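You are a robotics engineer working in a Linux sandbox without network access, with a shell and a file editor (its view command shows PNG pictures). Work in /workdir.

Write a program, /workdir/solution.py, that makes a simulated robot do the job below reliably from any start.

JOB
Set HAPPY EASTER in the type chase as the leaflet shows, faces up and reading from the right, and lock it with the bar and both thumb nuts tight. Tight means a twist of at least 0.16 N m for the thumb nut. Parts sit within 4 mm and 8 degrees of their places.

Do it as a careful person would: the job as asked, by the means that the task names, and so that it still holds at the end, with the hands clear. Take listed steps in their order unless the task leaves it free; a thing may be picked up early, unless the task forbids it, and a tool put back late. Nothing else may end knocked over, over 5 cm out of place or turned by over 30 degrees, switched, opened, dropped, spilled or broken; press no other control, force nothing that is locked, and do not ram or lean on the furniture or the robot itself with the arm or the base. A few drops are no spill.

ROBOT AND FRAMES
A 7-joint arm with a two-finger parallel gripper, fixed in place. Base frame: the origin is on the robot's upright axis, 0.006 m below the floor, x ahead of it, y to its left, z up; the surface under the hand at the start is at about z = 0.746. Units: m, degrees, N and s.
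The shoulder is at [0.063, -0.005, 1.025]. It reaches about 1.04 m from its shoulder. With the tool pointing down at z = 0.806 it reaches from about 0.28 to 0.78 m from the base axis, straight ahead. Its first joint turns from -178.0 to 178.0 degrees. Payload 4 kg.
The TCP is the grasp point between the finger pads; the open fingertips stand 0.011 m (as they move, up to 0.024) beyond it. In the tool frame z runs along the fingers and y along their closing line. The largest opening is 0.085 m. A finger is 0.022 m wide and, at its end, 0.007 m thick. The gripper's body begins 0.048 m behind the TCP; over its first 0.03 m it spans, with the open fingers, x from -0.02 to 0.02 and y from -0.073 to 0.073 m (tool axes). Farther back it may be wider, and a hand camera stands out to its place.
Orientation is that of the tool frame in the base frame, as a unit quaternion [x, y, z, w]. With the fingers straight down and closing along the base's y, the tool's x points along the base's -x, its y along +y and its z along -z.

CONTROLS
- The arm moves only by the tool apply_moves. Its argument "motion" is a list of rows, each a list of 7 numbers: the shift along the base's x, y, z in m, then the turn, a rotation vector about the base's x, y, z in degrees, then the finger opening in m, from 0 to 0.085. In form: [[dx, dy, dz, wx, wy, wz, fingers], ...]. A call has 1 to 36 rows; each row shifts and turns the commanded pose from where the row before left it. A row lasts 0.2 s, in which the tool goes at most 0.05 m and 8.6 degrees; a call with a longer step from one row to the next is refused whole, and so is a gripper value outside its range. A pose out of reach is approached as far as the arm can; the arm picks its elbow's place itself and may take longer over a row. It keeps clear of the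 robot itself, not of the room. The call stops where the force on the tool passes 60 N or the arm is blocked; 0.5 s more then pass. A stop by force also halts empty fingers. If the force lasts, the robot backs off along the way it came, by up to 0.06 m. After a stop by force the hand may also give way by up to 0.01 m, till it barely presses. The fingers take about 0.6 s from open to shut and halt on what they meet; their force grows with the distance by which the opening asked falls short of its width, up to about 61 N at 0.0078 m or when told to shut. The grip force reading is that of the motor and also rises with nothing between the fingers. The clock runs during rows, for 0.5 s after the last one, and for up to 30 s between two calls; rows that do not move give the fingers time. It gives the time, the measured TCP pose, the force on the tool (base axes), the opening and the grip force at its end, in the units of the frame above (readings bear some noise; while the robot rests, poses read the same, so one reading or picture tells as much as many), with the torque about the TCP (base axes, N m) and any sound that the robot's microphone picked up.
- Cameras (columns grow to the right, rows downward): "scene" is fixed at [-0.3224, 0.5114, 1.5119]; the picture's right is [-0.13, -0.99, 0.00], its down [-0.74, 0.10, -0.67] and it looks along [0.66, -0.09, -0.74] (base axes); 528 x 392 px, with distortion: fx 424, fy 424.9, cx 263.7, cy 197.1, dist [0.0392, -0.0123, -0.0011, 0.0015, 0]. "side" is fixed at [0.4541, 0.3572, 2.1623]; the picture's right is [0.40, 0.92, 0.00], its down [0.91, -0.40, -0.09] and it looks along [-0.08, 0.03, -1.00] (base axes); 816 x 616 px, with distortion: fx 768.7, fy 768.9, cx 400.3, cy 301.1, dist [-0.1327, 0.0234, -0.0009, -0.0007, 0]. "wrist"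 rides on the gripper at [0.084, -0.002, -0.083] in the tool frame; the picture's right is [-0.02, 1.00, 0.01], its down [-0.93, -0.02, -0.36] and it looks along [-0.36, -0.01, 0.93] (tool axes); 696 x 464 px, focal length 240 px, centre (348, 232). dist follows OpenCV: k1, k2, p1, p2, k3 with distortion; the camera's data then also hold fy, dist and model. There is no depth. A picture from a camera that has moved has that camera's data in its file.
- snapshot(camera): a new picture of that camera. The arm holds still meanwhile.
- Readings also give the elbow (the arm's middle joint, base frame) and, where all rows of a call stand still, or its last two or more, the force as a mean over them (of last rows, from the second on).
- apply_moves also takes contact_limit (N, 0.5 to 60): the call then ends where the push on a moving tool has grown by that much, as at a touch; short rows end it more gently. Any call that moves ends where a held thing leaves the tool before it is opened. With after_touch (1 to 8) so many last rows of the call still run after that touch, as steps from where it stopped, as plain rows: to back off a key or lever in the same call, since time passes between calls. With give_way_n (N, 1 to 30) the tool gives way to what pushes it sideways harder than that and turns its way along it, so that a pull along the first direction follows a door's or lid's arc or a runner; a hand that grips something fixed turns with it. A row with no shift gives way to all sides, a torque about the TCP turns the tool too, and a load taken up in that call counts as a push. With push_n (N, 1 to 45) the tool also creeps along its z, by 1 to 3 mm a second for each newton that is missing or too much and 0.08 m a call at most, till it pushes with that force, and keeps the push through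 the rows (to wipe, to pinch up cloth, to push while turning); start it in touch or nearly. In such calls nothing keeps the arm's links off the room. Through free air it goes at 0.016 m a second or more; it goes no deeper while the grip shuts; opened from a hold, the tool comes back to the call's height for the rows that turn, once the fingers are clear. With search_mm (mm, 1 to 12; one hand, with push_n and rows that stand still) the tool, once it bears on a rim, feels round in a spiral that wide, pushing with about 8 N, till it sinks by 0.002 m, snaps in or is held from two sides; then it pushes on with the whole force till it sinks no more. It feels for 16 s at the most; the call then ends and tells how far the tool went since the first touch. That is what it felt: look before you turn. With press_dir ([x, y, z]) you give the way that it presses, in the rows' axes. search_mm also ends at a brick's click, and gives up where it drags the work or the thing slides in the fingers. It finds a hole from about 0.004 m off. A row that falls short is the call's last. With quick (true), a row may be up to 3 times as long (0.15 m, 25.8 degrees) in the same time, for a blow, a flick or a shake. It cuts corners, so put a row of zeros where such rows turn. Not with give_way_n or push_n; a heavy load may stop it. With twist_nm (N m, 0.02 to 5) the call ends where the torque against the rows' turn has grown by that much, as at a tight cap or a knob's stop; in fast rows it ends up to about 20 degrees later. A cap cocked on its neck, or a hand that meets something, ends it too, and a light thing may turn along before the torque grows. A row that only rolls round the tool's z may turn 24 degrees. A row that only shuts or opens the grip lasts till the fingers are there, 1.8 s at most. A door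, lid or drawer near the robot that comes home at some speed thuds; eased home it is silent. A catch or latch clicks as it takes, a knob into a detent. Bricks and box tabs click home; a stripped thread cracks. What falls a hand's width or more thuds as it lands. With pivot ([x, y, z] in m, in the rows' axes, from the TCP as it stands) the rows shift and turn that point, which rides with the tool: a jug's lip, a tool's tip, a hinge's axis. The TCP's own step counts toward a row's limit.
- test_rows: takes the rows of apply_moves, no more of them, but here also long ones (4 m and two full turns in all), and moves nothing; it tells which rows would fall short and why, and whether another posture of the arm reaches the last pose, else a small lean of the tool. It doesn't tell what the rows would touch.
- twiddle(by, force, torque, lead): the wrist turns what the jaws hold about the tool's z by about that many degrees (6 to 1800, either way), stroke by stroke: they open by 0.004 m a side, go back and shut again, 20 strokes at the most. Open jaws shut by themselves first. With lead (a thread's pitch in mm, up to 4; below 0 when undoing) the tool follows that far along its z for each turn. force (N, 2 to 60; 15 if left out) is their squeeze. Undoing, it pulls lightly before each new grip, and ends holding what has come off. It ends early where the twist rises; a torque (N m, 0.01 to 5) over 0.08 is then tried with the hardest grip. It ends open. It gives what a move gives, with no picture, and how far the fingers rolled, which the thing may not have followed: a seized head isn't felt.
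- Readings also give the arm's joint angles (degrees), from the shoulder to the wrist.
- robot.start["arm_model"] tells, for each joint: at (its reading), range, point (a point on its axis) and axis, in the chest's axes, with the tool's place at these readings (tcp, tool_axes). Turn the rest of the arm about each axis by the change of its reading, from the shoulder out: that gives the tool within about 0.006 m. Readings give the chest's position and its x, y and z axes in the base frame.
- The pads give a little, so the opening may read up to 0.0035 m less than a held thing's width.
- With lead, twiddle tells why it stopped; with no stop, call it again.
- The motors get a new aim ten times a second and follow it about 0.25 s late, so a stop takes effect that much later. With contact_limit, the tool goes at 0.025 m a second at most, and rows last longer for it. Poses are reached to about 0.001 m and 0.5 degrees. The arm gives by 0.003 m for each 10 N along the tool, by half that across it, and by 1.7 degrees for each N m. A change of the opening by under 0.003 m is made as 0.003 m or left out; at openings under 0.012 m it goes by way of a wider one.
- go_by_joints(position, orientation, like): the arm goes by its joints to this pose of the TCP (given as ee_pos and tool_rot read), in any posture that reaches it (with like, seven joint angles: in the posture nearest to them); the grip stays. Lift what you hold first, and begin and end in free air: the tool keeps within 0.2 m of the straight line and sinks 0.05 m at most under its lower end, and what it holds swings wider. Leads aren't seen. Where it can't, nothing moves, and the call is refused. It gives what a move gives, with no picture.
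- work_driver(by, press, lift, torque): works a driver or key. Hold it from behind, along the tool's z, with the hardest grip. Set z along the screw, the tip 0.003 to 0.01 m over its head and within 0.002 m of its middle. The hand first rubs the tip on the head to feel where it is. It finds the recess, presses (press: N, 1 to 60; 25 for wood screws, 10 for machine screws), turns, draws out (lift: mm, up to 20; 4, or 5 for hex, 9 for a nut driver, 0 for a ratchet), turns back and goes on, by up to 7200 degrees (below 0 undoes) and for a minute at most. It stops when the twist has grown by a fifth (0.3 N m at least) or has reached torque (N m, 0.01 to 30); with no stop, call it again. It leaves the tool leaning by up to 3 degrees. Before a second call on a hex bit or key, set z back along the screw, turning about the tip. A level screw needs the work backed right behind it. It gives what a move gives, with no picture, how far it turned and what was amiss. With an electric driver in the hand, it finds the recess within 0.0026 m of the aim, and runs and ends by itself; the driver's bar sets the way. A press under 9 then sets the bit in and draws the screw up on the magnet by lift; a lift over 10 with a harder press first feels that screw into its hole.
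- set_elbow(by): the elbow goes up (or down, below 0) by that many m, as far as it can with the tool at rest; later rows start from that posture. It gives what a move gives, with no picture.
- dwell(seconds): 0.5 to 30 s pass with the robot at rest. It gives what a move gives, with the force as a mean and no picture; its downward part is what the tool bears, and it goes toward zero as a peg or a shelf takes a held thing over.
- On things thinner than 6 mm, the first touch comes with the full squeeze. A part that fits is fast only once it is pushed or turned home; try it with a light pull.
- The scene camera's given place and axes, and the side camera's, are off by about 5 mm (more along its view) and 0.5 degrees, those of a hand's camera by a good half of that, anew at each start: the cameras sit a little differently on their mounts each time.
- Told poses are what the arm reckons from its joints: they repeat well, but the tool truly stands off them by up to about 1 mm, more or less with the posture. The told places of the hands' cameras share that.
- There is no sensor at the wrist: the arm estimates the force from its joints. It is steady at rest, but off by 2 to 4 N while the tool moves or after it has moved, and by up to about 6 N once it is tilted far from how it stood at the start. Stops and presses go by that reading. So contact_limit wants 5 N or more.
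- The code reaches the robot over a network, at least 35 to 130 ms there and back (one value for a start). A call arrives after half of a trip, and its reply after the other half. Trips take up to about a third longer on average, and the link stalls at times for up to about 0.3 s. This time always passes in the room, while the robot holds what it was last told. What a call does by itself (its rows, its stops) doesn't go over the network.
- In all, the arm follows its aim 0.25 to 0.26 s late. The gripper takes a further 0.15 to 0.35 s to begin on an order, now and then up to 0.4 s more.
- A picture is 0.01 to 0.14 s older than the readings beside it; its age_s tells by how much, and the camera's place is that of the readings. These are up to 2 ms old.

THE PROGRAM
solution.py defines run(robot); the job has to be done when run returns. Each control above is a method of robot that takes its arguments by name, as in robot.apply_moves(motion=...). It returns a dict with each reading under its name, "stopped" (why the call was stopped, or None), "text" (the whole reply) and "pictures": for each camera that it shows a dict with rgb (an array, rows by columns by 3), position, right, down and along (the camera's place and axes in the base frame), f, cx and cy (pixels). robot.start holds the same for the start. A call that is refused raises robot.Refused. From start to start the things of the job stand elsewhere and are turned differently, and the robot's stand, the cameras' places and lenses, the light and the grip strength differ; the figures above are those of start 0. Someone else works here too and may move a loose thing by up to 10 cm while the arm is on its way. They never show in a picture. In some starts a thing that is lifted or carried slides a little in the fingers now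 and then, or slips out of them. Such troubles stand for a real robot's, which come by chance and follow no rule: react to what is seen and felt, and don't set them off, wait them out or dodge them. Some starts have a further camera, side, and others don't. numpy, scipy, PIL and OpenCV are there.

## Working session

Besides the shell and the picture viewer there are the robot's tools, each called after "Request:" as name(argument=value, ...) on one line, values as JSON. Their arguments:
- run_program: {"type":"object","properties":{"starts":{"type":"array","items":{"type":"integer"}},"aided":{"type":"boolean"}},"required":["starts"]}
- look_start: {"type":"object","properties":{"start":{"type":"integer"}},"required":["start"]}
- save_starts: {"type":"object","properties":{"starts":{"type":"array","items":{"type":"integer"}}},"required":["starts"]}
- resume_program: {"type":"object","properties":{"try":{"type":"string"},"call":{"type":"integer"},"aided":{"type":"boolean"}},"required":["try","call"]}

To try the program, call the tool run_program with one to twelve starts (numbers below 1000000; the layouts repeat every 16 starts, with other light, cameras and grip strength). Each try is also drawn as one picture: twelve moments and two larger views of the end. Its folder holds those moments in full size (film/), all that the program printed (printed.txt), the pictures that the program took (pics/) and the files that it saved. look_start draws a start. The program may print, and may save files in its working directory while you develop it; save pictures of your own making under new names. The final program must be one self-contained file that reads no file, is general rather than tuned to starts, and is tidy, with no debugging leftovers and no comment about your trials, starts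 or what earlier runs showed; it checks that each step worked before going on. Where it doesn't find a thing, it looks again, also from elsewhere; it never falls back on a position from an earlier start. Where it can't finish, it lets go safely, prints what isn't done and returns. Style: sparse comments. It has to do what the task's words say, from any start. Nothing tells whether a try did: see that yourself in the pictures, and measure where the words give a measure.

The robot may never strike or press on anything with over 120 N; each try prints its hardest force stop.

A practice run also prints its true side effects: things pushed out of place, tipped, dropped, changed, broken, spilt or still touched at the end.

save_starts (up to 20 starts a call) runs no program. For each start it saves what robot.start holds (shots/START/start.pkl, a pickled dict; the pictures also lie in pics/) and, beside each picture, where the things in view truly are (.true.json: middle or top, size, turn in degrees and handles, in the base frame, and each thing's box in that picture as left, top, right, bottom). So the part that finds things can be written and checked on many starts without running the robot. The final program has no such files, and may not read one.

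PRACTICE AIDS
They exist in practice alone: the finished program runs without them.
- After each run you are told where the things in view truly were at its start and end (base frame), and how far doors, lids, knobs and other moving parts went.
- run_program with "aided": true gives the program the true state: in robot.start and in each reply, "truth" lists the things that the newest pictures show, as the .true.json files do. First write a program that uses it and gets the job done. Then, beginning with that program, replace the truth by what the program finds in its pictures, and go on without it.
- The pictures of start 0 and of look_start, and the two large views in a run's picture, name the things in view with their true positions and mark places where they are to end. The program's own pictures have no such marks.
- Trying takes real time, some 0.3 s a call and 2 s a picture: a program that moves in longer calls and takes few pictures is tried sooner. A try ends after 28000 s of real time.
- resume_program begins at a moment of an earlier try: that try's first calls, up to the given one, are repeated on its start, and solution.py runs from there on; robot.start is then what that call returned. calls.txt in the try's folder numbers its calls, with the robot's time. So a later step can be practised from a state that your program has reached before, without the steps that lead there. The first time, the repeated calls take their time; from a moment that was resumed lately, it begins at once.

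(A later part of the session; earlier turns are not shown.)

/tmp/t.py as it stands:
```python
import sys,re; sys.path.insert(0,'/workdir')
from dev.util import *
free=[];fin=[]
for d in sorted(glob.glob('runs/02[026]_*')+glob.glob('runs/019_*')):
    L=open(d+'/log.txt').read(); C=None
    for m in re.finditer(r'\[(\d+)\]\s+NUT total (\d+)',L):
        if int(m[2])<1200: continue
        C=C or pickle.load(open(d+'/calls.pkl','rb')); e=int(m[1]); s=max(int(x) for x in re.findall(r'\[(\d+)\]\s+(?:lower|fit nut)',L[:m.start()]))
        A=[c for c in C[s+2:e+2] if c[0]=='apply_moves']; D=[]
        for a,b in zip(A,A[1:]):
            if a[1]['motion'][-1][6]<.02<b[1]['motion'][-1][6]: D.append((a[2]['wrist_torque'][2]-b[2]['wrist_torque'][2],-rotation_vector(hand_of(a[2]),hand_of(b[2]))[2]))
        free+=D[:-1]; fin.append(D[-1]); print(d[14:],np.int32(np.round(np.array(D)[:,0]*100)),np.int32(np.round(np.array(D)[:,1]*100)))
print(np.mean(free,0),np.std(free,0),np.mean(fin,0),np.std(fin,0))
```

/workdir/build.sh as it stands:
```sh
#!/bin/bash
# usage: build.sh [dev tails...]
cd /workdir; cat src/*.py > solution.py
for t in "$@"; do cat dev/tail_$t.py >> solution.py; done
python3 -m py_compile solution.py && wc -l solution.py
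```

Request:
run_program(starts=[70000,70002,70005,70006,70007,70008,70009,70011,70012,70013,70014,70015])

```text
start 70000: the program ran to its end; ended at 353 s after 166 calls; force stops 0; side effects: none; picture: runs/033_start70000/film.png
truly, at the start (base frame, m): type chase middle [0.435, 0.503, 0.76], turned -102.0 degrees; daisy ornament block middle [0.255, 0.823, 0.758], turned -58.0 degrees; letter h block middle [0.304, 0.679, 0.766], turned 99.0 degrees; letter a block middle [0.575, 0.123, 0.766], turned 1.0 degrees; letter p block middle [0.522, 0.217, 0.766], turned 17.0 degrees; letter p block middle [0.129, 0.695, 0.766], turned 30.0 degrees; letter y block middle [0.297, 0.563, 0.766], turned -39.0 degrees; daisy ornament block middle [0.652, 0.426, 0.758], turned -43.0 degrees; letter e block middle [0.341, 0.763, 0.758], turned 29.0 degrees; letter a block middle [0.7, 0.347, 0.758], turned -65.0 degrees; letter s block middle [0.022, 0.643, 0.758], turned 115.0 degrees; letter t block middle [0.419, 0.186, 0.758], turned -70.0 degrees; letter e block middle [0.214, 0.589, 0.766], turned 31.0 degrees; letter r block middle [0.456, 0.153, 0.758], turned 32.0 degrees; egg ornament block middle [0.359, 0.72, 0.758], turned 111.0 degrees; lock bar middle [0.605, 0.324, 0.76], turned 128.0 degrees
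truly, at the end (base frame, m): type chase middle [0.436, 0.5, 0.76], turned -101.0 degrees; daisy ornament block middle [0.255, 0.823, 0.758], turned -58.0 degrees; letter h block middle [0.304, 0.679, 0.766], turned 99.0 degrees; letter a block middle [0.575, 0.123, 0.766], turned 1.0 degrees; letter p block middle [0.522, 0.217, 0.766], turned 17.0 degrees; letter p block middle [0.129, 0.695, 0.766], turned 30.0 degrees; letter y block middle [0.297, 0.563, 0.766], turned -39.0 degrees; daisy ornament block middle [0.652, 0.426, 0.758], turned -43.0 degrees; letter e block middle [0.341, 0.763, 0.758], turned 29.0 degrees; letter a block middle [0.7, 0.347, 0.758], turned -65.0 degrees; letter s block middle [0.022, 0.643, 0.758], turned 115.0 degrees; letter t block middle [0.419, 0.186, 0.758], turned -70.0 degrees; letter e block middle [0.214, 0.589, 0.766], turned 31.0 degrees; letter r block middle [0.456, 0.153, 0.758], turned 32.0 degrees; egg ornament block middle [0.359, 0.72, 0.758], turned 111.0 degrees; lock bar middle [0.436, 0.499, 0.757], turned 78.0 degrees
Stopped: daisy: there is no room to put it in. Not done: daisy, daisy, H, A, A, P, P, Y, E, E, S, T, R, egg, nut, nut.

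start 70002: the program ran to its end; ended at 989 s after 617 calls; force stops 0; side effects: none; picture: runs/033_start70002/film.png
truly, at the start (base frame, m): type chase middle [0.498, 0.004, 0.751], turned 133.0 degrees; daisy ornament block middle [0.593, 0.315, 0.756], turned 142.0 degrees; letter h block middle [0.59, -0.217, 0.749], turned 136.0 degrees; letter a block middle [0.328, 0.276, 0.749], turned -66.0 degrees; letter p block middle [0.345, 0.375, 0.749], turned 81.0 degrees; letter p block middle [0.274, -0.257, 0.749], turned 96.0 degrees; letter y block middle [0.424, -0.291, 0.756], turned -116.0 degrees; daisy ornament block middle [0.325, -0.196, 0.749], turned 112.0 degrees; letter e block middle [0.585, 0.214, 0.756], turned -75.0 degrees; letter a block middle [0.517, 0.187, 0.756], turned -117.0 degrees; letter s block middle [0.457, 0.186, 0.756], turned -65.0 degrees; letter t block middle [0.278, -0.184, 0.749], turned -118.0 degrees; letter e block middle [0.558, 0.316, 0.756], turned -8.0 degrees; letter r block middle [0.592, -0.162, 0.749], turned -53.0 degrees; egg ornament block middle [0.658, 0.223, 0.749], turned 105.0 degrees; lock bar middle [0.504, -0.317, 0.751], turned -75.0 degrees
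truly, at the end (base frame, m): type chase middle [0.498, 0.004, 0.751], turned 133.0 degrees; daisy ornament block middle [0.519, -0.054, 0.754], turned 133.0 degrees; letter h block middle [0.453, 0.016, 0.754], turned -47.0 degrees; letter a block middle [0.49, 0.048, 0.754], turned 133.0 degrees; letter p block middle [0.493, -0.026, 0.754], turned 133.0 degrees; letter p block middle [0.481, -0.013, 0.754], turned 133.0 degrees; letter y block middle [0.506, -0.04, 0.754], turned 133.0 degrees; daisy ornament block middle [0.441, 0.029, 0.754], turned -47.0 degrees; letter e block middle [0.478, 0.062, 0.754], turned 133.0 degrees; letter a block middle [0.468, 0.001, 0.754], turned 133.0 degrees; letter s block middle [0.503, 0.035, 0.754], turned 133.0 degrees; letter t block middle [0.515, 0.022, 0.754], turned 133.0 degrees; letter e block middle [0.528, 0.009, 0.754], turned 133.0 degrees; letter r block middle [0.54, -0.005, 0.754], turned 133.0 degrees; egg ornament block middle [0.554, -0.019, 0.754], turned 133.0 degrees; lock bar middle [0.498, 0.004, 0.748], turned 133.0 degrees
HAPPY EASTER is set and both nuts are tight.

start 70005: the program ran to its end; ended at 1279 s after 751 calls; force stops 0; side effects: none; picture: runs/033_start70005/film.png
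truly, at the start (base frame, m): type chase middle [0.571, 0.049, 0.748], turned 159.0 degrees; daisy ornament block middle [0.514, -0.141, 0.754], turned 141.0 degrees; letter h block middle [0.434, -0.221, 0.745], turned 129.0 degrees; letter a block middle [0.668, 0.424, 0.747], turned -98.0 degrees; letter p block middle [0.359, 0.353, 0.747], turned -99.0 degrees; letter p block middle [0.534, 0.446, 0.754], turned 87.0 degrees; letter y block middle [0.45, 0.418, 0.754], turned -81.0 degrees; daisy ornament block middle [0.692, -0.256, 0.754], turned -121.0 degrees; letter e block middle [0.371, 0.425, 0.747], turned 10.0 degrees; letter a block middle [0.455, -0.186, 0.754], turned 163.0 degrees; letter s block middle [0.363, 0.206, 0.747], turned 22.0 degrees; letter t block middle [0.703, -0.204, 0.75], turned -49.0 degrees; letter e block middle [0.54, 0.235, 0.754], turned -135.0 degrees; letter r block middle [0.725, -0.148, 0.747], turned 19.0 degrees; egg ornament block middle [0.413, 0.223, 0.747], turned -171.0 degrees; lock bar middle [0.628, -0.182, 0.749], turned 92.0 degrees
truly, at the end (base frame, m): type chase middle [0.57, 0.045, 0.748], turned 158.0 degrees; daisy ornament block middle [0.511, 0.044, 0.751], turned -22.0 degrees; letter h block middle [0.527, 0.038, 0.751], turned -22.0 degrees; letter a block middle [0.546, 0.081, 0.751], turned 158.0 degrees; letter p block middle [0.562, 0.024, 0.751], turned 158.0 degrees; letter p block middle [0.578, 0.017, 0.751], turned 158.0 degrees; letter y block middle [0.595, 0.01, 0.751], turned 158.0 degrees; daisy ornament block middle [0.61, 0.003, 0.751], turned -22.0 degrees; letter e block middle [0.594, 0.061, 0.751], turned 158.0 degrees; letter a block middle [0.545, 0.03, 0.751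], turned 158.0 degrees; letter s block middle [0.563, 0.074, 0.751], turned 158.0 degrees; letter t block middle [0.579, 0.068, 0.751], turned 158.0 degrees; letter e block middle [0.53, 0.087, 0.751], turned 158.0 degrees; letter r block middle [0.61, 0.055, 0.751], turned 158.0 degrees; egg ornament block middle [0.627, 0.048, 0.751], turned 158.0 degrees; lock bar middle [0.571, 0.045, 0.746], turned -22.0 degrees
HAPPY EASTER is set and both nuts are tight.

start 70006: the program ran to its end; ended at 3309 s after 1624 calls; force stops 0; side effects: glue bottle tipped; glue bottle was pushed out of place; picture: runs/033_start70006/film.png
truly, at the start (base frame, m): type chase middle [0.342, 0.381, 0.762], turned 44.0 degrees; daisy ornament block middle [0.203, 0.421, 0.756], turned 101.0 degrees; letter h block middle [0.4, 0.104, 0.76], turned 49.0 degrees; letter a block middle [0.01, 0.648, 0.758], turned -134.0 degrees; letter p block middle [0.232, 0.506, 0.768], turned 33.0 degrees; letter p block middle [0.694, 0.262, 0.76], turned 100.0 degrees; letter y block middle [0.562, 0.124, 0.768], turned -12.0 degrees; daisy ornament block middle [0.349, 0.156, 0.76], turned -142.0 degrees; letter e block middle [0.247, 0.627, 0.76], turned 165.0 degrees; letter a block middle [0.473, 0.212, 0.768], turned 85.0 degrees; letter s block middle [0.015, 0.433, 0.76], turned -137.0 degrees; letter t block middle [0.143, 0.449, 0.768], turned 57.0 degrees; letter e block middle [0.176, 0.706, 0.76], turned 41.0 degrees; letter r block middle [0.569, 0.382, 0.76], turned -146.0 degrees; egg ornament block middle [0.008, 0.583, 0.768], turned 102.0 degrees; lock bar middle [0.604, 0.26, 0.762], turned -53.0 degrees
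truly, at the end (base frame, m): type chase middle [0.342, 0.38, 0.762], turned 44.0 degrees; daisy ornament block middle [0.367, 0.438, 0.765], turned 44.0 degrees; letter h block middle [0.353, 0.426, 0.765], turned 44.0 degrees; letter a block middle [0.387, 0.389, 0.765], turned 44.0 degrees; letter p block middle [0.324, 0.398, 0.765], turned 44.0 degrees; letter p block middle [0.311, 0.385, 0.765], turned 44.0 degrees; letter y block middle [0.298, 0.372, 0.765], turned 44.0 degrees; daisy ornament block middle [0.284, 0.359, 0.765], turned 44.0 degrees; letter e block middle [0.401, 0.402, 0.765], turned 44.0 degrees; letter a block middle [0.339, 0.411, 0.765], turned 44.0 degrees; letter s block middle [0.374, 0.375, 0.765], turned 44.0 degrees; letter t block middle [0.361, 0.363, 0.765], turned 44.0 degrees; letter e block middle [0.348, 0.35, 0.765], turned 44.0 degrees; letter r block middle [0.334, 0.337, 0.765], turned 44.0 degrees; egg ornament block middle [0.319, 0.324, 0.765], turned 44.0 degrees; lock bar middle [0.342, 0.381, 0.759], turned 44.0 degrees
HAPPY EASTER is set and both nuts are tight.

start 70007: the program ran to its end; ended at 1215 s after 759 calls; force stops 0; side effects: none; picture: runs/033_start70007/film.png
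truly, at the start (base frame, m): type chase middle [0.608, 0.138, 0.743], turned -91.0 degrees; daisy ornament block middle [0.339, 0.324, 0.742], turned -111.0 degrees; letter h block middle [0.361, -0.121, 0.742], turned -27.0 degrees; letter a block middle [0.354, 0.266, 0.742], turned 143.0 degrees; letter p block middle [0.342, 0.37, 0.742], turned -162.0 degrees; letter p block middle [0.684, -0.026, 0.742], turned 99.0 degrees; letter y block middle [0.488, 0.519, 0.749], turned 171.0 degrees; daisy ornament block middle [0.544, 0.433, 0.749], turned 109.0 degrees; letter e block middle [0.457, -0.117, 0.749], turned 26.0 degrees; letter a block middle [0.533, -0.252, 0.749], turned -83.0 degrees; letter s block middle [0.401, 0.489, 0.749], turned -31.0 degrees; letter t block middle [0.406, -0.067, 0.749], turned 51.0 degrees; letter e block middle [0.315, 0.435, 0.742], turned 142.0 degrees; letter r block middle [0.672, -0.132, 0.742], turned -24.0 degrees; egg ornament block middle [0.581, 0.304, 0.749], turned -15.0 degrees; lock bar middle [0.604, -0.14, 0.744], turned 113.0 degrees
truly, at the end (base frame, m): type chase middle [0.611, 0.134, 0.743], turned -95.0 degrees; daisy ornament block middle [0.639, 0.184, 0.746], turned 85.0 degrees; letter h block middle [0.631, 0.095, 0.746], turned -95.0 degrees; letter a block middle [0.633, 0.114, 0.746], turned -95.0 degrees; letter p block middle [0.636, 0.149, 0.746], turned -95.0 degrees; letter p block middle [0.634, 0.132, 0.746], turned -95.0 degrees; letter y block middle [0.637, 0.167, 0.746], turned -95.0 degrees; daisy ornament block middle [0.63, 0.078, 0.746], turned -95.0 degrees; letter e block middle [0.584, 0.082, 0.746], turned -95.0 degrees; letter a block middle [0.585, 0.1, 0.746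], turned -95.0 degrees; letter s block middle [0.587, 0.117, 0.746], turned -95.0 degrees; letter t block middle [0.588, 0.134, 0.746], turned -95.0 degrees; letter e block middle [0.59, 0.151, 0.746], turned -95.0 degrees; letter r block middle [0.591, 0.169, 0.746], turned -95.0 degrees; egg ornament block middle [0.592, 0.187, 0.746], turned -96.0 degrees; lock bar middle [0.611, 0.133, 0.741], turned -95.0 degrees
HAPPY EASTER is set and both nuts are tight.

start 70008: the program ran to its end; ended at 2160 s after 1181 calls; force stops 0; side effects: none; picture: runs/033_start70008/film.png
truly, at the start (base frame, m): type chase middle [0.567, 0.016, 0.762], turned 110.0 degrees; daisy ornament block middle [0.285, 0.354, 0.76], turned 149.0 degrees; letter h block middle [0.566, -0.234, 0.767], turned -78.0 degrees; letter a block middle [0.464, 0.306, 0.767], turned -6.0 degrees; letter p block middle [0.585, 0.35, 0.757], turned 83.0 degrees; letter p block middle [0.347, -0.383, 0.76], turned -22.0 degrees; letter y block middle [0.334, 0.148, 0.76], turned -76.0 degrees; daisy ornament block middle [0.571, -0.344, 0.767], turned 121.0 degrees; letter e block middle [0.506, 0.179, 0.767], turned 115.0 degrees; letter a block middle [0.564, -0.136, 0.76], turned 9.0 degrees; letter s block middle [0.288, 0.254, 0.76], turned 54.0 degrees; letter t block middle [0.508, -0.324, 0.767], turned 13.0 degrees; letter e block middle [0.446, 0.12, 0.76], turned -103.0 degrees; letter r block middle [0.51, -0.416, 0.76], turned -21.0 degrees; egg ornament block middle [0.311, 0.307, 0.76], turned -28.0 degrees; lock bar middle [0.642, -0.249, 0.754], turned 95.0 degrees
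truly, at the end (base frame, m): type chase middle [0.569, 0.017, 0.762], turned 110.0 degrees; daisy ornament block middle [0.566, -0.043, 0.765], turned 110.0 degrees; letter h block middle [0.534, 0.045, 0.765], turned 110.0 degrees; letter a block middle [0.579, 0.06, 0.765], turned 110.0 degrees; letter p block middle [0.553, -0.008, 0.765], turned 110.0 degrees; letter p block middle [0.547, 0.008, 0.765], turned 110.0 degrees; letter y block middle [0.559, -0.025, 0.765], turned 110.0 degrees; daisy ornament block middle [0.527, 0.061, 0.765], turned -70.0 degrees; letter e block middle [0.597, 0.01, 0.765], turned 110.0 degrees; letter a block middle [0.54, 0.026, 0.765], turned 110.0 degrees; letter s block middle [0.585, 0.043, 0.765], turned 110.0 degrees; letter t block middle [0.591, 0.027, 0.765], turned 110.0 degrees; letter e block middle [0.573, 0.077, 0.765], turned 110.0 degrees; letter r block middle [0.603, -0.007, 0.765], turned 110.0 degrees; egg ornament block middle [0.61, -0.024, 0.765], turned 110.0 degrees; lock bar middle [0.569, 0.017, 0.759], turned -70.0 degrees
HAPPY EASTER is set and both nuts are tight.

start 70009: the program ran to its end; ended at 1356 s after 776 calls; force stops 0; side effects: none; picture: runs/033_start70009/film.png
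truly, at the start (base frame, m): type chase middle [0.386, 0.384, 0.754], turned 19.0 degrees; daisy ornament block middle [0.313, 0.672, 0.752], turned 67.0 degrees; letter h block middle [0.615, 0.159, 0.76], turned -170.0 degrees; letter a block middle [0.006, 0.559, 0.752], turned -25.0 degrees; letter p block middle [0.665, 0.172, 0.76], turned 116.0 degrees; letter p block middle [0.35, 0.126, 0.752], turned -175.0 degrees; letter y block middle [0.492, 0.181, 0.76], turned 19.0 degrees; daisy ornament block middle [0.262, 0.551, 0.76], turned 61.0 degrees; letter e block middle [0.192, 0.619, 0.76], turned 82.0 degrees; letter a block middle [0.381, 0.197, 0.752], turned 146.0 degrees; letter s block middle [0.265, 0.728, 0.752], turned 87.0 degrees; letter t block middle [0.685, 0.222, 0.75], turned -10.0 degrees; letter e block middle [0.184, 0.73, 0.758], turned 42.0 degrees; letter r block middle [0.147, 0.444, 0.76], turned -135.0 degrees; egg ornament block middle [0.046, 0.524, 0.752], turned 39.0 degrees; lock bar middle [0.52, 0.298, 0.751], turned 39.0 degrees
truly, at the end (base frame, m): type chase middle [0.386, 0.385, 0.754], turned 19.0 degrees; daisy ornament block middle [0.324, 0.39, 0.757], turned 19.0 degrees; letter h block middle [0.416, 0.422, 0.757], turned 19.0 degrees; letter a block middle [0.431, 0.374, 0.757], turned 19.0 degrees; letter p block middle [0.36, 0.402, 0.757], turned 19.0 degrees; letter p block middle [0.377, 0.408, 0.757], turned 19.0 degrees; letter y block middle [0.342, 0.396, 0.757], turned 19.0 degrees; daisy ornament block middle [0.433, 0.428, 0.757], turned 19.0 degrees; letter e block middle [0.449, 0.38, 0.757], turned 19.0 degrees; letter a block middle [0.396, 0.415, 0.757], turned 19.0 degrees; letter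 s block middle [0.413, 0.367, 0.757], turned 19.0 degrees; letter t block middle [0.396, 0.361, 0.757], turned 19.0 degrees; letter e block middle [0.379, 0.355, 0.757], turned 19.0 degrees; letter r block middle [0.361, 0.349, 0.757], turned 19.0 degrees; egg ornament block middle [0.342, 0.343, 0.757], turned 19.0 degrees; lock bar middle [0.386, 0.385, 0.751], turned -161.0 degrees
HAPPY EASTER is set and both nuts are tight.

start 70011: the program ran to its end; ended at 1459 s after 891 calls; force stops 0; side effects: none; picture: runs/033_start70011/film.png
truly, at the start (base frame, m): type chase middle [0.604, 0.065, 0.751], turned 114.0 degrees; daisy ornament block middle [0.37, 0.248, 0.749], turned -78.0 degrees; letter h block middle [0.519, -0.302, 0.758], turned 112.0 degrees; letter a block middle [0.696, 0.46, 0.749], turned 144.0 degrees; letter p block middle [0.365, 0.366, 0.749], turned 37.0 degrees; letter p block middle [0.345, -0.147, 0.749], turned 108.0 degrees; letter y block middle [0.672, 0.229, 0.749], turned -6.0 degrees; daisy ornament block middle [0.354, -0.065, 0.749], turned 58.0 degrees; letter e block middle [0.372, 0.455, 0.749], turned 71.0 degrees; letter a block middle [0.345, -0.297, 0.749], turned 144.0 degrees; letter s block middle [0.569, 0.434, 0.758], turned -97.0 degrees; letter t block middle [0.515, -0.098, 0.758], turned 113.0 degrees; letter e block middle [0.432, 0.274, 0.758], turned 170.0 degrees; letter r block middle [0.575, -0.107, 0.758], turned 166.0 degrees; egg ornament block middle [0.65, 0.377, 0.749], turned 143.0 degrees; lock bar middle [0.677, -0.225, 0.749], turned 29.0 degrees
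truly, at the end (base frame, m): type chase middle [0.604, 0.065, 0.751], turned 114.0 degrees; daisy ornament block middle [0.604, 0.007, 0.754], turned -65.0 degrees; letter h block middle [0.568, 0.088, 0.754], turned 114.0 degrees; letter a block middle [0.576, 0.071, 0.754], turned 114.0 degrees; letter p block middle [0.59, 0.039, 0.754], turned 114.0 degrees; letter p block middle [0.583, 0.055, 0.754], turned 114.0 degrees; letter y block middle [0.597, 0.023, 0.754], turned 114.0 degrees; daisy ornament block middle [0.561, 0.104, 0.754], turned 114.0 degrees; letter e block middle [0.632, 0.06, 0.754], turned 114.0 degrees; letter a block middle [0.61, 0.106, 0.754], turned 114.0 degrees; letter s block middle [0.618, 0.091, 0.754], turned 114.0 degrees; letter t block middle [0.624, 0.075, 0.754], turned 114.0 degrees; letter e block middle [0.603, 0.122, 0.754], turned 114.0 degrees; letter r block middle [0.638, 0.044, 0.754], turned 114.0 degrees; egg ornament block middle [0.645, 0.028, 0.754], turned 114.0 degrees; lock bar middle [0.604, 0.065, 0.749], turned -66.0 degrees
HAPPY EASTER is set and both nuts are tight.

start 70012: the program ran to its end; ended at 1381 s after 931 calls; force stops 0; side effects: none; picture: runs/033_start70012/film.png
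truly, at the start (base frame, m): type chase middle [0.443, -0.056, 0.758], turned 147.0 degrees; daisy ornament block middle [0.374, 0.289, 0.764], turned 127.0 degrees; letter h block middle [0.27, -0.244, 0.756], turned 166.0 degrees; letter a block middle [0.503, 0.293, 0.764], turned -30.0 degrees; letter p block middle [0.552, 0.078, 0.756], turned 27.0 degrees; letter p block middle [0.366, -0.432, 0.764], turned 96.0 degrees; letter y block middle [0.312, 0.251, 0.756], turned 124.0 degrees; daisy ornament block middle [0.259, -0.377, 0.756], turned -19.0 degrees; letter e block middle [0.636, 0.285, 0.756], turned -139.0 degrees; letter a block middle [0.582, -0.191, 0.756], turned 120.0 degrees; letter s block middle [0.436, 0.086, 0.753], turned -123.0 degrees; letter t block middle [0.587, -0.299, 0.756], turned 82.0 degrees; letter e block middle [0.627, 0.175, 0.756], turned -52.0 degrees; letter r block middle [0.329, -0.337, 0.764], turned 158.0 degrees; egg ornament block middle [0.618, 0.111, 0.756], turned -45.0 degrees; lock bar middle [0.532, -0.382, 0.759], turned -49.0 degrees
truly, at the end (base frame, m): type chase middle [0.444, -0.056, 0.758], turned 146.0 degrees; daisy ornament block middle [0.388, -0.046, 0.761], turned 147.0 degrees; letter h block middle [0.402, -0.055, 0.761], turned 147.0 degrees; letter a block middle [0.428, -0.018, 0.761], turned 146.0 degrees; letter p block middle [0.432, -0.075, 0.761], turned 147.0 degrees; letter p block middle [0.446, -0.085, 0.761], turned 147.0 degrees; letter y block middle [0.461, -0.094, 0.761], turned 147.0 degrees; daisy ornament block middle [0.475, -0.104, 0.761], turned -34.0 degrees; letter e block middle [0.47, -0.046, 0.761], turned 146.0 degrees; letter a block middle [0.417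, -0.066, 0.761], turned 147.0 degrees; letter s block middle [0.442, -0.027, 0.761], turned 146.0 degrees; letter t block middle [0.456, -0.036, 0.761], turned 146.0 degrees; letter e block middle [0.413, -0.008, 0.761], turned 146.0 degrees; letter r block middle [0.483, -0.055, 0.761], turned 146.0 degrees; egg ornament block middle [0.498, -0.064, 0.761], turned 146.0 degrees; lock bar middle [0.444, -0.057, 0.756], turned -33.0 degrees
HAPPY EASTER is set and both nuts are tight.

start 70013: the program ran to its end; ended at 1277 s after 755 calls; force stops 0; side effects: none; picture: runs/033_start70013/film.png
truly, at the start (base frame, m): type chase middle [0.398, 0.409, 0.75], turned -126.0 degrees; daisy ornament block middle [0.209, 0.389, 0.748], turned -163.0 degrees; letter h block middle [0.769, 0.228, 0.748], turned 97.0 degrees; letter a block middle [0.134, 0.555, 0.755], turned 54.0 degrees; letter p block middle [0.022, 0.564, 0.748], turned -155.0 degrees; letter p block middle [0.634, 0.364, 0.748], turned -134.0 degrees; letter y block middle [0.341, 0.593, 0.755], turned 21.0 degrees; daisy ornament block middle [0.653, 0.047, 0.748], turned 129.0 degrees; letter e block middle [0.24, 0.443, 0.755], turned -178.0 degrees; letter a block middle [0.47, 0.086, 0.748], turned 115.0 degrees; letter s block middle [0.202, 0.69, 0.755], turned -149.0 degrees; letter t block middle [0.533, 0.008, 0.748], turned 97.0 degrees; letter e block middle [0.16, 0.45, 0.748], turned 34.0 degrees; letter r block middle [0.396, 0.168, 0.748], turned 160.0 degrees; egg ornament block middle [0.11, 0.496, 0.748], turned -151.0 degrees; lock bar middle [0.545, 0.293, 0.75], turned 161.0 degrees
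truly, at the end (base frame, m): type chase middle [0.399, 0.411, 0.75], turned -126.0 degrees; daisy ornament block middle [0.385, 0.349, 0.753], turned -126.0 degrees; letter h block middle [0.396, 0.364, 0.753], turned -126.0 degrees; letter a block middle [0.408, 0.381, 0.753], turned -126.0 degrees; letter p block middle [0.431, 0.411, 0.753], turned -126.0 degrees; letter p block middle [0.42, 0.396, 0.753], turned -126.0 degrees; letter y block middle [0.442, 0.427, 0.753], turned -126.0 degrees; daisy ornament block middle [0.454, 0.442, 0.753], turned 54.0 degrees; letter e block middle [0.346, 0.379, 0.753], turned -126.0 degrees; letter a block middle [0.356, 0.395, 0.753], turned -126.0 degrees; letter s block middle [0.368, 0.41, 0.753], turned -126.0 degrees; letter t block middle [0.379, 0.424, 0.753], turned -126.0 degrees; letter e block middle [0.39, 0.439, 0.753], turned -126.0 degrees; letter r block middle [0.4, 0.455, 0.753], turned -126.0 degrees; egg ornament block middle [0.412, 0.47, 0.753], turned -126.0 degrees; lock bar middle [0.4, 0.411, 0.747], turned -126.0 degrees
HAPPY EASTER is set and both nuts are tight.

start 70014: the program ran to its end; ended at 1831 s after 1018 calls; force stops 0; side effects: none; picture: runs/033_start70014/film.png
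truly, at the start (base frame, m): type chase middle [0.338, 0.438, 0.751], turned -150.0 degrees; daisy ornament block middle [0.129, 0.473, 0.746], turned 15.0 degrees; letter h block middle [0.59, 0.139, 0.749], turned 125.0 degrees; letter a block middle [0.302, 0.682, 0.749], turned 79.0 degrees; letter p block middle [0.162, 0.568, 0.758], turned -164.0 degrees; letter p block middle [0.647, 0.323, 0.75], turned 146.0 degrees; letter y block middle [0.202, 0.77, 0.749], turned -160.0 degrees; daisy ornament block middle [0.348, 0.17, 0.749], turned -2.0 degrees; letter e block middle [0.497, 0.396, 0.758], turned 164.0 degrees; letter a block middle [0.572, 0.419, 0.749], turned -170.0 degrees; letter s block middle [0.018, 0.698, 0.758], turned -13.0 degrees; letter t block middle [0.384, 0.353, 0.747], turned 146.0 degrees; letter e block middle [0.053, 0.482, 0.749], turned -81.0 degrees; letter r block middle [0.099, 0.706, 0.758], turned -43.0 degrees; egg ornament block middle [-0.052, 0.607, 0.749], turned -117.0 degrees; lock bar middle [0.542, 0.316, 0.752], turned 148.0 degrees
truly, at the end (base frame, m): type chase middle [0.339, 0.438, 0.751], turned -150.0 degrees; daisy ornament block middle [0.303, 0.391, 0.754], turned -150.0 degrees; letter h block middle [0.318, 0.399, 0.754], turned -150.0 degrees; letter a block middle [0.296, 0.44, 0.754], turned -150.0 degrees; letter p block middle [0.351, 0.417, 0.754], turned -150.0 degrees; letter p block middle [0.366, 0.426, 0.754], turned -150.0 degrees; letter y block middle [0.381, 0.436, 0.754], turned -150.0 degrees; daisy ornament block middle [0.396, 0.443, 0.754], turned 30.0 degrees; letter e block middle [0.281, 0.431, 0.754], turned -150.0 degrees; letter a block middle [0.335, 0.408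, 0.754], turned -150.0 degrees; letter s block middle [0.311, 0.449, 0.754], turned -150.0 degrees; letter t block middle [0.326, 0.457, 0.754], turned -150.0 degrees; letter e block middle [0.341, 0.466, 0.754], turned -150.0 degrees; letter r block middle [0.357, 0.475, 0.754], turned -150.0 degrees; egg ornament block middle [0.373, 0.484, 0.754], turned -150.0 degrees; lock bar middle [0.338, 0.437, 0.749], turned -150.0 degrees
HAPPY EASTER is set and both nuts are tight.

start 70015: the program ran to its end; ended at 1688 s after 1085 calls; force stops 0; side effects: none; picture: runs/033_start70015/film.png
truly, at the start (base frame, m): type chase middle [0.361, 0.358, 0.746], turned -97.0 degrees; daisy ornament block middle [0.239, 0.618, 0.74], turned 88.0 degrees; letter h block middle [0.668, 0.05, 0.744], turned 86.0 degrees; letter a block middle [0.113, 0.394, 0.744], turned -41.0 degrees; letter p block middle [0.33, 0.583, 0.744], turned 116.0 degrees; letter p block middle [0.141, 0.456, 0.752], turned -89.0 degrees; letter y block middle [0.02, 0.424, 0.744], turned 72.0 degrees; daisy ornament block middle [0.422, 0.122, 0.744], turned -49.0 degrees; letter e block middle [0.261, 0.649, 0.744], turned -41.0 degrees; letter a block middle [0.481, 0.036, 0.744], turned 143.0 degrees; letter s block middle [0.114, 0.643, 0.752], turned -124.0 degrees; letter t block middle [0.49, 0.175, 0.752], turned 11.0 degrees; letter e block middle [0.519, 0.094, 0.752], turned -6.0 degrees; letter r block middle [0.442, 0.084, 0.744], turned -93.0 degrees; egg ornament block middle [0.125, 0.605, 0.752], turned 32.0 degrees; lock bar middle [0.661, 0.27, 0.744], turned -167.0 degrees
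truly, at the end (base frame, m): type chase middle [0.354, 0.362, 0.746], turned -112.0 degrees; daisy ornament block middle [0.397, 0.404, 0.749], turned 68.0 degrees; letter h block middle [0.362, 0.318, 0.749], turned 68.0 degrees; letter a block middle [0.37, 0.336, 0.749], turned -112.0 degrees; letter p block middle [0.377, 0.354, 0.749], turned -112.0 degrees; letter p block middle [0.383, 0.37, 0.749], turned -112.0 degrees; letter y block middle [0.39, 0.387, 0.749], turned -112.0 degrees; daisy ornament block middle [0.356, 0.302, 0.749], turned -112.0 degrees; letter e block middle [0.312, 0.32, 0.749], turned -112.0 degrees; letter a block middle [0.319, 0.337, 0.749], turned -112.0 degrees; letter s block middle [0.326, 0.353, 0.749], turned -112.0 degrees; letter t block middle [0.331, 0.37, 0.749], turned -112.0 degrees; letter e block middle [0.338, 0.386, 0.749], turned -112.0 degrees; letter r block middle [0.345, 0.402, 0.749], turned -112.0 degrees; egg ornament block middle [0.351, 0.42, 0.749], turned -112.0 degrees; lock bar middle [0.354, 0.361, 0.743], turned 68.0 degrees
HAPPY EASTER is set and both nuts are tight.
```

View /workdir/runs/033_start70000/film.png

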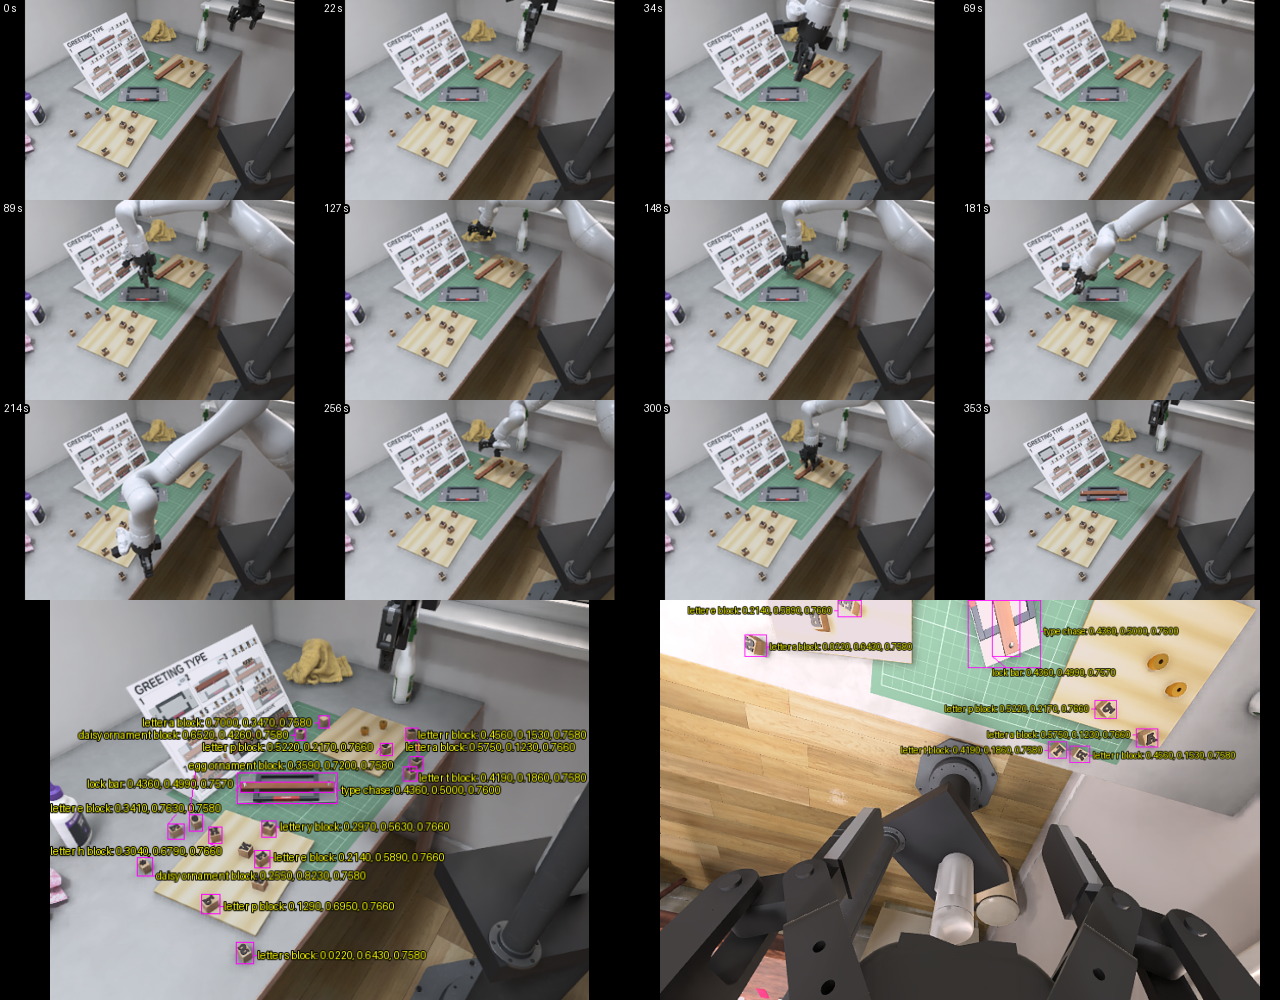

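View /workdir/runs/033_start70006/film.png

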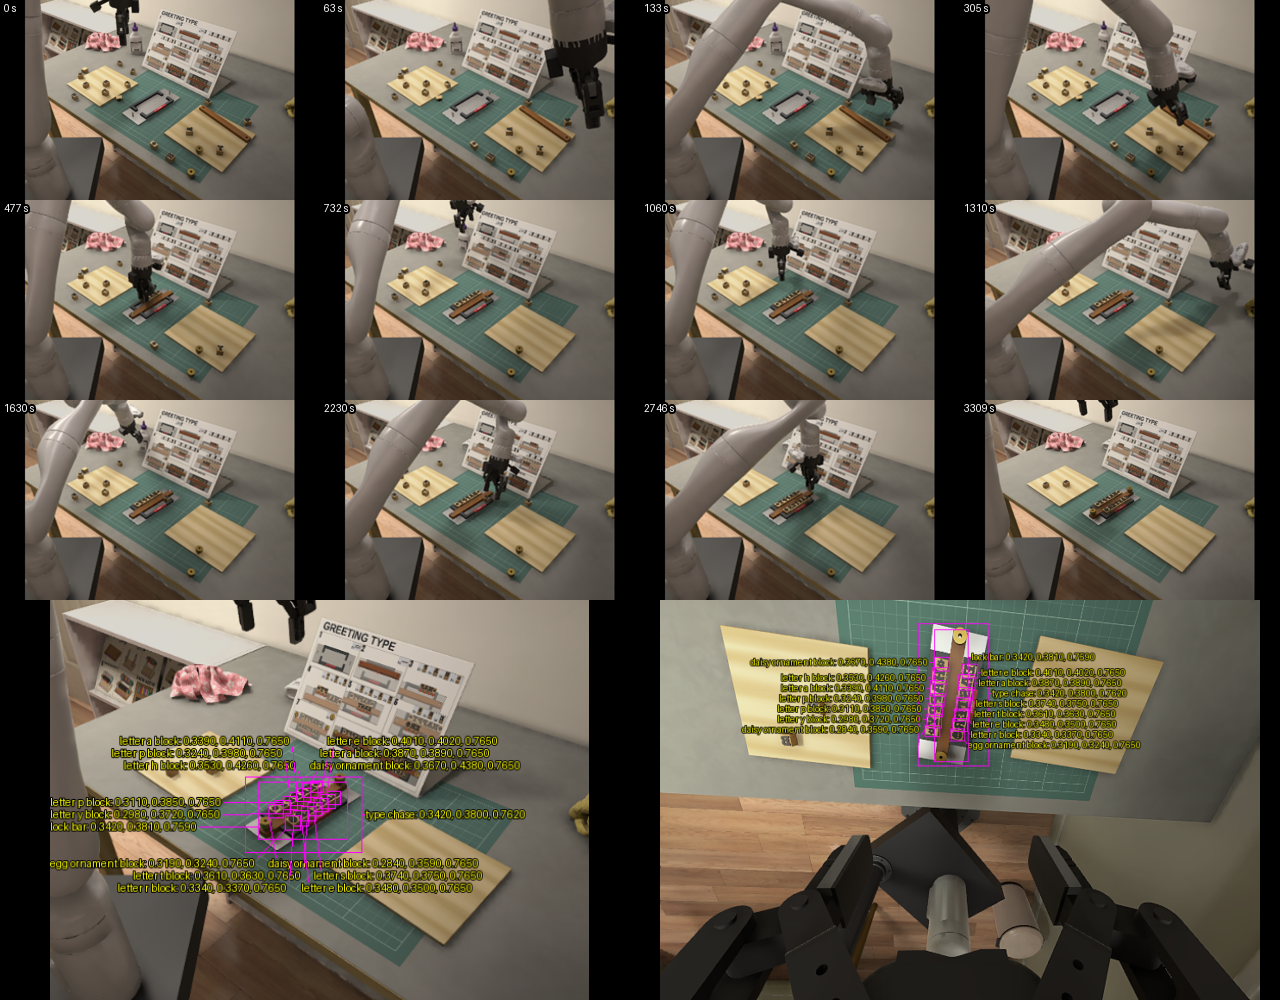

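```bash
cd /workdir; cp solution.py dev/sol_033.py; head -5 runs/033_start70006/calls.txt | cut -c1-250; ls runs/033_start70006/pics | head -5; ls runs/033_start70006/pics | wc -l; cat dev/tail_log.py; cat dev/util.py | head -70
```

```text
1 0.1 s snapshot
2 1.5 s apply_moves
3 8.1 s go_by_joints
4 11.1 s apply_moves
5 11.1 s snapshot
000_scene.json
000_scene.png
000_side.json
000_side.png
000_wrist.json
1388


# ================= dev only: recording
import pickle as _pickle, time as _time, traceback as _tb
np.set_printoptions(precision=2, suppress=True, linewidth=200)
_LOG = open("log.txt", "w", buffering=1) if "_REPLAY" not in globals() else None
_CALLS = []
def log(*a):
    print(f"[{len(_CALLS) - 1}]", *[round(float(x), 3) if isinstance(x, (float, np.floating)) else x for x in a], file=_LOG)
def show(T):
    return "(%.1f %.1f %.1f yaw %.1f tilt %.1f)" % (*origin(T) / MM, bearing(T[:3, 0]), angle_between(T[:3, 2], Z))
class _Recorder:
    def __init__(self, robot):
        self._r, self.start, self.Refused = robot, robot.start, robot.Refused
        self._keep("start", {}, robot.start)
    def _keep(self, name, kw, reply):
        r = dict(reply)
        r["pictures"] = {c: {k: v for k, v in p.items() if k != "rgb"} for c, p in (r.get("pictures") or {}).items()}
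        _CALLS.append((name, kw, r))
        if r.get("stopped") or name not in ("apply_moves", "snapshot", "start") or any(w in r["text"] for w in ("sound", "heard", "reach", "short")):
            log("  ", name, [k for k in kw if k not in ("motion", "position", "like", "orientation")], str(r.get("stopped")).split(";")[0].replace("the force on the tool changed by as much as was asked", "touch").replace("stopped in ", "")[:150], r.get("force"), r.get("sound", ""))
    def __getattr__(self, name):
        def call(**kw):
            reply = getattr(self._r, name)(**kw)
            self._keep(name, kw, reply)
            return reply
        return call
def _recorded(body):
    def run(robot):
        t0 = _time.time()
        try:
            body(_Recorder(robot))
        except Exception:
            log(_tb.format_exc()); print("CRASH", _tb.format_exc()[-300:])
        finally:
            log("real", _time.time() - t0, "cpu", _time.process_time())
            if _LOG: _pickle.dump(_CALLS, open("calls.pkl", "wb"))
    return run
import os
os.environ['OMP_NUM_THREADS']=os.environ['OPENBLAS_NUM_THREADS']='1'
import sys,glob,os,time,json,pickle; sys.path.insert(0,'/workdir')
for _f in sorted(glob.glob('/workdir/src/*.py')): exec(compile(open(_f).read(),_f,'exec'))
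import geo
from geo import grid,zoom,loadpic,truth,start
np.set_printoptions(precision=4,suppress=True,linewidth=170)
def mount_of(s):
    st=start(s); H=shift(st['ee_pos']); H[:3,:3]=Rotation.from_quat(st['tool_rot']).as_matrix()
    return inverse(H)@View(st['pictures']['wrist']).told
def views_of(run,s):
    M=mount_of(s); out=[]
    for f in sorted(glob.glob(f'/workdir/runs/{run}_start{s}/pics/*wrist.png'))[1:]:
        p=loadpic(f); out.append(View(p,View(p).told@inverse(M)))
    return out
def true_pose(t):
    return shift(*t['centre'][:2],t['foot_top_z'][0])@turn(Z,t['yaw'])
def draw(view,items,k=1,im=None):
    im=cv2.resize(view.rgb,None,fx=k,fy=k,interpolation=cv2.INTER_CUBIC) if im is None else im
    for shape,pose in items:
        P,_,_,dark=visible_edges(shape,apply(np.linalg.inv(pose),view.eye))
        for q,d in zip(view.project(apply(pose,P)),dark):
            if abs(q).max()<2000: cv2.circle(im,tuple(np.int32(((q+.5)*k-.5)*16)),12,(0,255,255) if d else (255,0,255),-1,cv2.LINE_AA,4)
    return im
def record(run):
    """calls of a run, and pic(i) -> picture dict of call i"""
    d=run if '/' in run else '/workdir/runs/'+run
    C=pickle.load(open(d+'/calls.pkl','rb'))
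    F=sorted(glob.glob(d+'/pics/*wrist.png'),key=lambda f:int(os.path.basename(f).split('_')[0]))
    files=dict(zip([i for i,c in enumerate(C) if 'wrist' in c[2]['pictures']],F))
    def pic(i): return dict(C[i][2]['pictures']['wrist'],rgb=cv2.imread(files[i])[:,:,::-1].copy())
    pic.files=files
    return C,pic
def kind_of(n): return n.split()[1].upper() if "letter" in n else n.split()[0] if "ornament" in n else n.split()[1]
SURVEYS={7:'013',18:'014',21:'014',24:'014',25:'015',26:'015',28:'015',31:'015',16:'016',27:'016'}
def hand_of(c):
    H=shift(c['ee_pos']); H[:3,:3]=Rotation.from_quat(c['tool_rot']).as_matrix(); return H
def survey(s,corrected=True):
    """overview views, calibration views, close views, (table, rise)"""
    r=f'{SURVEYS[s]}_start{s}'; C,pic=record(r)
    V=[view_at(C,pic,i) for i in sorted(pic.files)[2:]]
    f=f'/workdir/runs/{r}/clutter.pkl'
    if not os.path.exists(f): pickle.dump(measure_clutter(V[:22]),open(f,'wb'))
    if corrected:
        l=[l for l in open(f'/workdir/runs/{r}/log.txt') if ' cal ' in l][0]
        K=nudged(np.eye(4),np.array(l.split('[')[2].split(']')[0].split(),float))
        for v in V: v.correct(K)
    return V[:22],V[22:30],V[30:],pickle.load(open(f,'rb'))
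def plan_view(im,s,k=.62):
    ch=[t for t in truth(s) if 'chase' in t['name']][0]
    M=cv2.getRotationMatrix2D((550,550),bearing(np.array(ch['centre'])-ROOT)-90,1)
    return cv2.resize(cv2.warpAffine(im,M,(GRID,GRID))[::-1][40:500,130:970],None,fx=k,fy=k,interpolation=cv2.INTER_AREA)
def view_at(C,pic,i,K=np.eye(4)):
    c=[c[2] for c in C[:i+1] if 'ee_pos' in c[2]][-1]
    return View(pic(i),hand_of(c),c['width'],K)
def overview_of(run):
    C,pic=record(run); V=[view_at(C,pic,i) for i in sorted(pic.files)[2:24]]
    f=f'/workdir/runs/{run}/clutter.pkl'
    if not os.path.exists(f): pickle.dump(measure_clutter(V),open(f,'wb'))
    return V,*pickle.load(open(f,'rb'))
def correction_of(run): return pickle.load(open(f'/workdir/runs/{run}/fits.pkl','rb'))[1]
def crop(view,point,parts=(),r=.035,size=250):
    u,v=view.project(point); h=view.f*r/np.linalg.norm(point-view.eye)*1.15; k=size/2/h
    im=cv2.warpAffine(view.rgb,np.array([[k,0,size/2-k*u],[0,k,size/2-k*v]]),(size,size),flags=cv2.INTER_CUBIC)
    for p in parts:
        pose=p.pose@scaled(p.scale); P,_,_,dark=visible_edges(p.shape,apply(inverse(pose),view.eye))
        for q,d in zip((view.project(apply(pose,P))-[u,v])*k+size/2,dark):
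            if abs(q).max()<2000: cv2.circle(im,tuple(np.int32(q*16)),12,(0,255,255) if d else (255,0,255),-1,cv2.LINE_AA,4)
    return im
def views_in(run,a,b):
```

```bash
cd /workdir && ./build.sh log job
```

```text
2108 solution.py
```

Request:
run_program(starts=[70000,70006])

```text
start 70000: the program ran to its end; ended at 381 s after 177 calls; force stops 0; side effects: none; picture: runs/034_start70000/film.png
truly, at the start (base frame, m): type chase middle [0.435, 0.503, 0.76], turned -102.0 degrees; daisy ornament block middle [0.255, 0.823, 0.758], turned -58.0 degrees; letter h block middle [0.304, 0.679, 0.766], turned 99.0 degrees; letter a block middle [0.575, 0.123, 0.766], turned 1.0 degrees; letter p block middle [0.522, 0.217, 0.766], turned 17.0 degrees; letter p block middle [0.129, 0.695, 0.766], turned 30.0 degrees; letter y block middle [0.297, 0.563, 0.766], turned -39.0 degrees; daisy ornament block middle [0.652, 0.426, 0.758], turned -43.0 degrees; letter e block middle [0.341, 0.763, 0.758], turned 29.0 degrees; letter a block middle [0.7, 0.347, 0.758], turned -65.0 degrees; letter s block middle [0.022, 0.643, 0.758], turned 115.0 degrees; letter t block middle [0.419, 0.186, 0.758], turned -70.0 degrees; letter e block middle [0.214, 0.589, 0.766], turned 31.0 degrees; letter r block middle [0.456, 0.153, 0.758], turned 32.0 degrees; egg ornament block middle [0.359, 0.72, 0.758], turned 111.0 degrees; lock bar middle [0.605, 0.324, 0.76], turned 128.0 degrees
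truly, at the end (base frame, m): type chase middle [0.437, 0.497, 0.76], turned -99.0 degrees; daisy ornament block middle [0.255, 0.823, 0.758], turned -58.0 degrees; letter h block middle [0.304, 0.679, 0.766], turned 99.0 degrees; letter a block middle [0.575, 0.123, 0.766], turned 1.0 degrees; letter p block middle [0.522, 0.217, 0.766], turned 17.0 degrees; letter p block middle [0.129, 0.695, 0.766], turned 30.0 degrees; letter y block middle [0.297, 0.563, 0.766], turned -39.0 degrees; daisy ornament block middle [0.652, 0.426, 0.758], turned -43.0 degrees; letter e block middle [0.341, 0.763, 0.758], turned 29.0 degrees; letter a block middle [0.7, 0.347, 0.758], turned -65.0 degrees; letter s block middle [0.022, 0.643, 0.758], turned 115.0 degrees; letter t block middle [0.419, 0.186, 0.758], turned -70.0 degrees; letter e block middle [0.214, 0.589, 0.766], turned 31.0 degrees; letter r block middle [0.456, 0.153, 0.758], turned 32.0 degrees; egg ornament block middle [0.359, 0.72, 0.758], turned 111.0 degrees; lock bar middle [0.437, 0.496, 0.757], turned 82.0 degrees
Stopped: daisy: there is no room to put it in. Not done: daisy, daisy, H, A, A, P, P, Y, E, E, S, T, R, egg, nut, nut.

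start 70006: the program ran to its end; ended at 3553 s after 1793 calls; force stops 0; side effects: glue bottle tipped; glue bottle was pushed out of place; picture: runs/034_start70006/film.png
truly, at the start (base frame, m): type chase middle [0.342, 0.381, 0.762], turned 44.0 degrees; daisy ornament block middle [0.203, 0.421, 0.756], turned 101.0 degrees; letter h block middle [0.4, 0.104, 0.76], turned 49.0 degrees; letter a block middle [0.01, 0.648, 0.758], turned -134.0 degrees; letter p block middle [0.232, 0.506, 0.768], turned 33.0 degrees; letter p block middle [0.694, 0.262, 0.76], turned 100.0 degrees; letter y block middle [0.562, 0.124, 0.768], turned -12.0 degrees; daisy ornament block middle [0.349, 0.156, 0.76], turned -142.0 degrees; letter e block middle [0.247, 0.627, 0.76], turned 165.0 degrees; letter a block middle [0.473, 0.212, 0.768], turned 85.0 degrees; letter s block middle [0.015, 0.433, 0.76], turned -137.0 degrees; letter t block middle [0.143, 0.449, 0.768], turned 57.0 degrees; letter e block middle [0.176, 0.706, 0.76], turned 41.0 degrees; letter r block middle [0.569, 0.382, 0.76], turned -146.0 degrees; egg ornament block middle [0.008, 0.583, 0.768], turned 102.0 degrees; lock bar middle [0.604, 0.26, 0.762], turned -53.0 degrees
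truly, at the end (base frame, m): type chase middle [0.341, 0.381, 0.762], turned 43.0 degrees; daisy ornament block middle [0.367, 0.439, 0.765], turned 43.0 degrees; letter h block middle [0.354, 0.426, 0.765], turned 43.0 degrees; letter a block middle [0.386, 0.388, 0.765], turned 43.0 degrees; letter p block middle [0.324, 0.398, 0.765], turned 43.0 degrees; letter p block middle [0.311, 0.386, 0.765], turned 43.0 degrees; letter y block middle [0.296, 0.373, 0.765], turned 44.0 degrees; daisy ornament block middle [0.282, 0.36, 0.765], turned 43.0 degrees; letter e block middle [0.4, 0.401, 0.765], turned 43.0 degrees; letter a block middle [0.338, 0.412, 0.765], turned 43.0 degrees; letter s block middle [0.372, 0.376, 0.765], turned 43.0 degrees; letter t block middle [0.359, 0.363, 0.765], turned 43.0 degrees; letter e block middle [0.346, 0.35, 0.765], turned 43.0 degrees; letter r block middle [0.333, 0.338, 0.765], turned 43.0 degrees; egg ornament block middle [0.318, 0.325, 0.765], turned 43.0 degrees; lock bar middle [0.341, 0.38, 0.759], turned -137.0 degrees
HAPPY EASTER is set and both nuts are tight.
```

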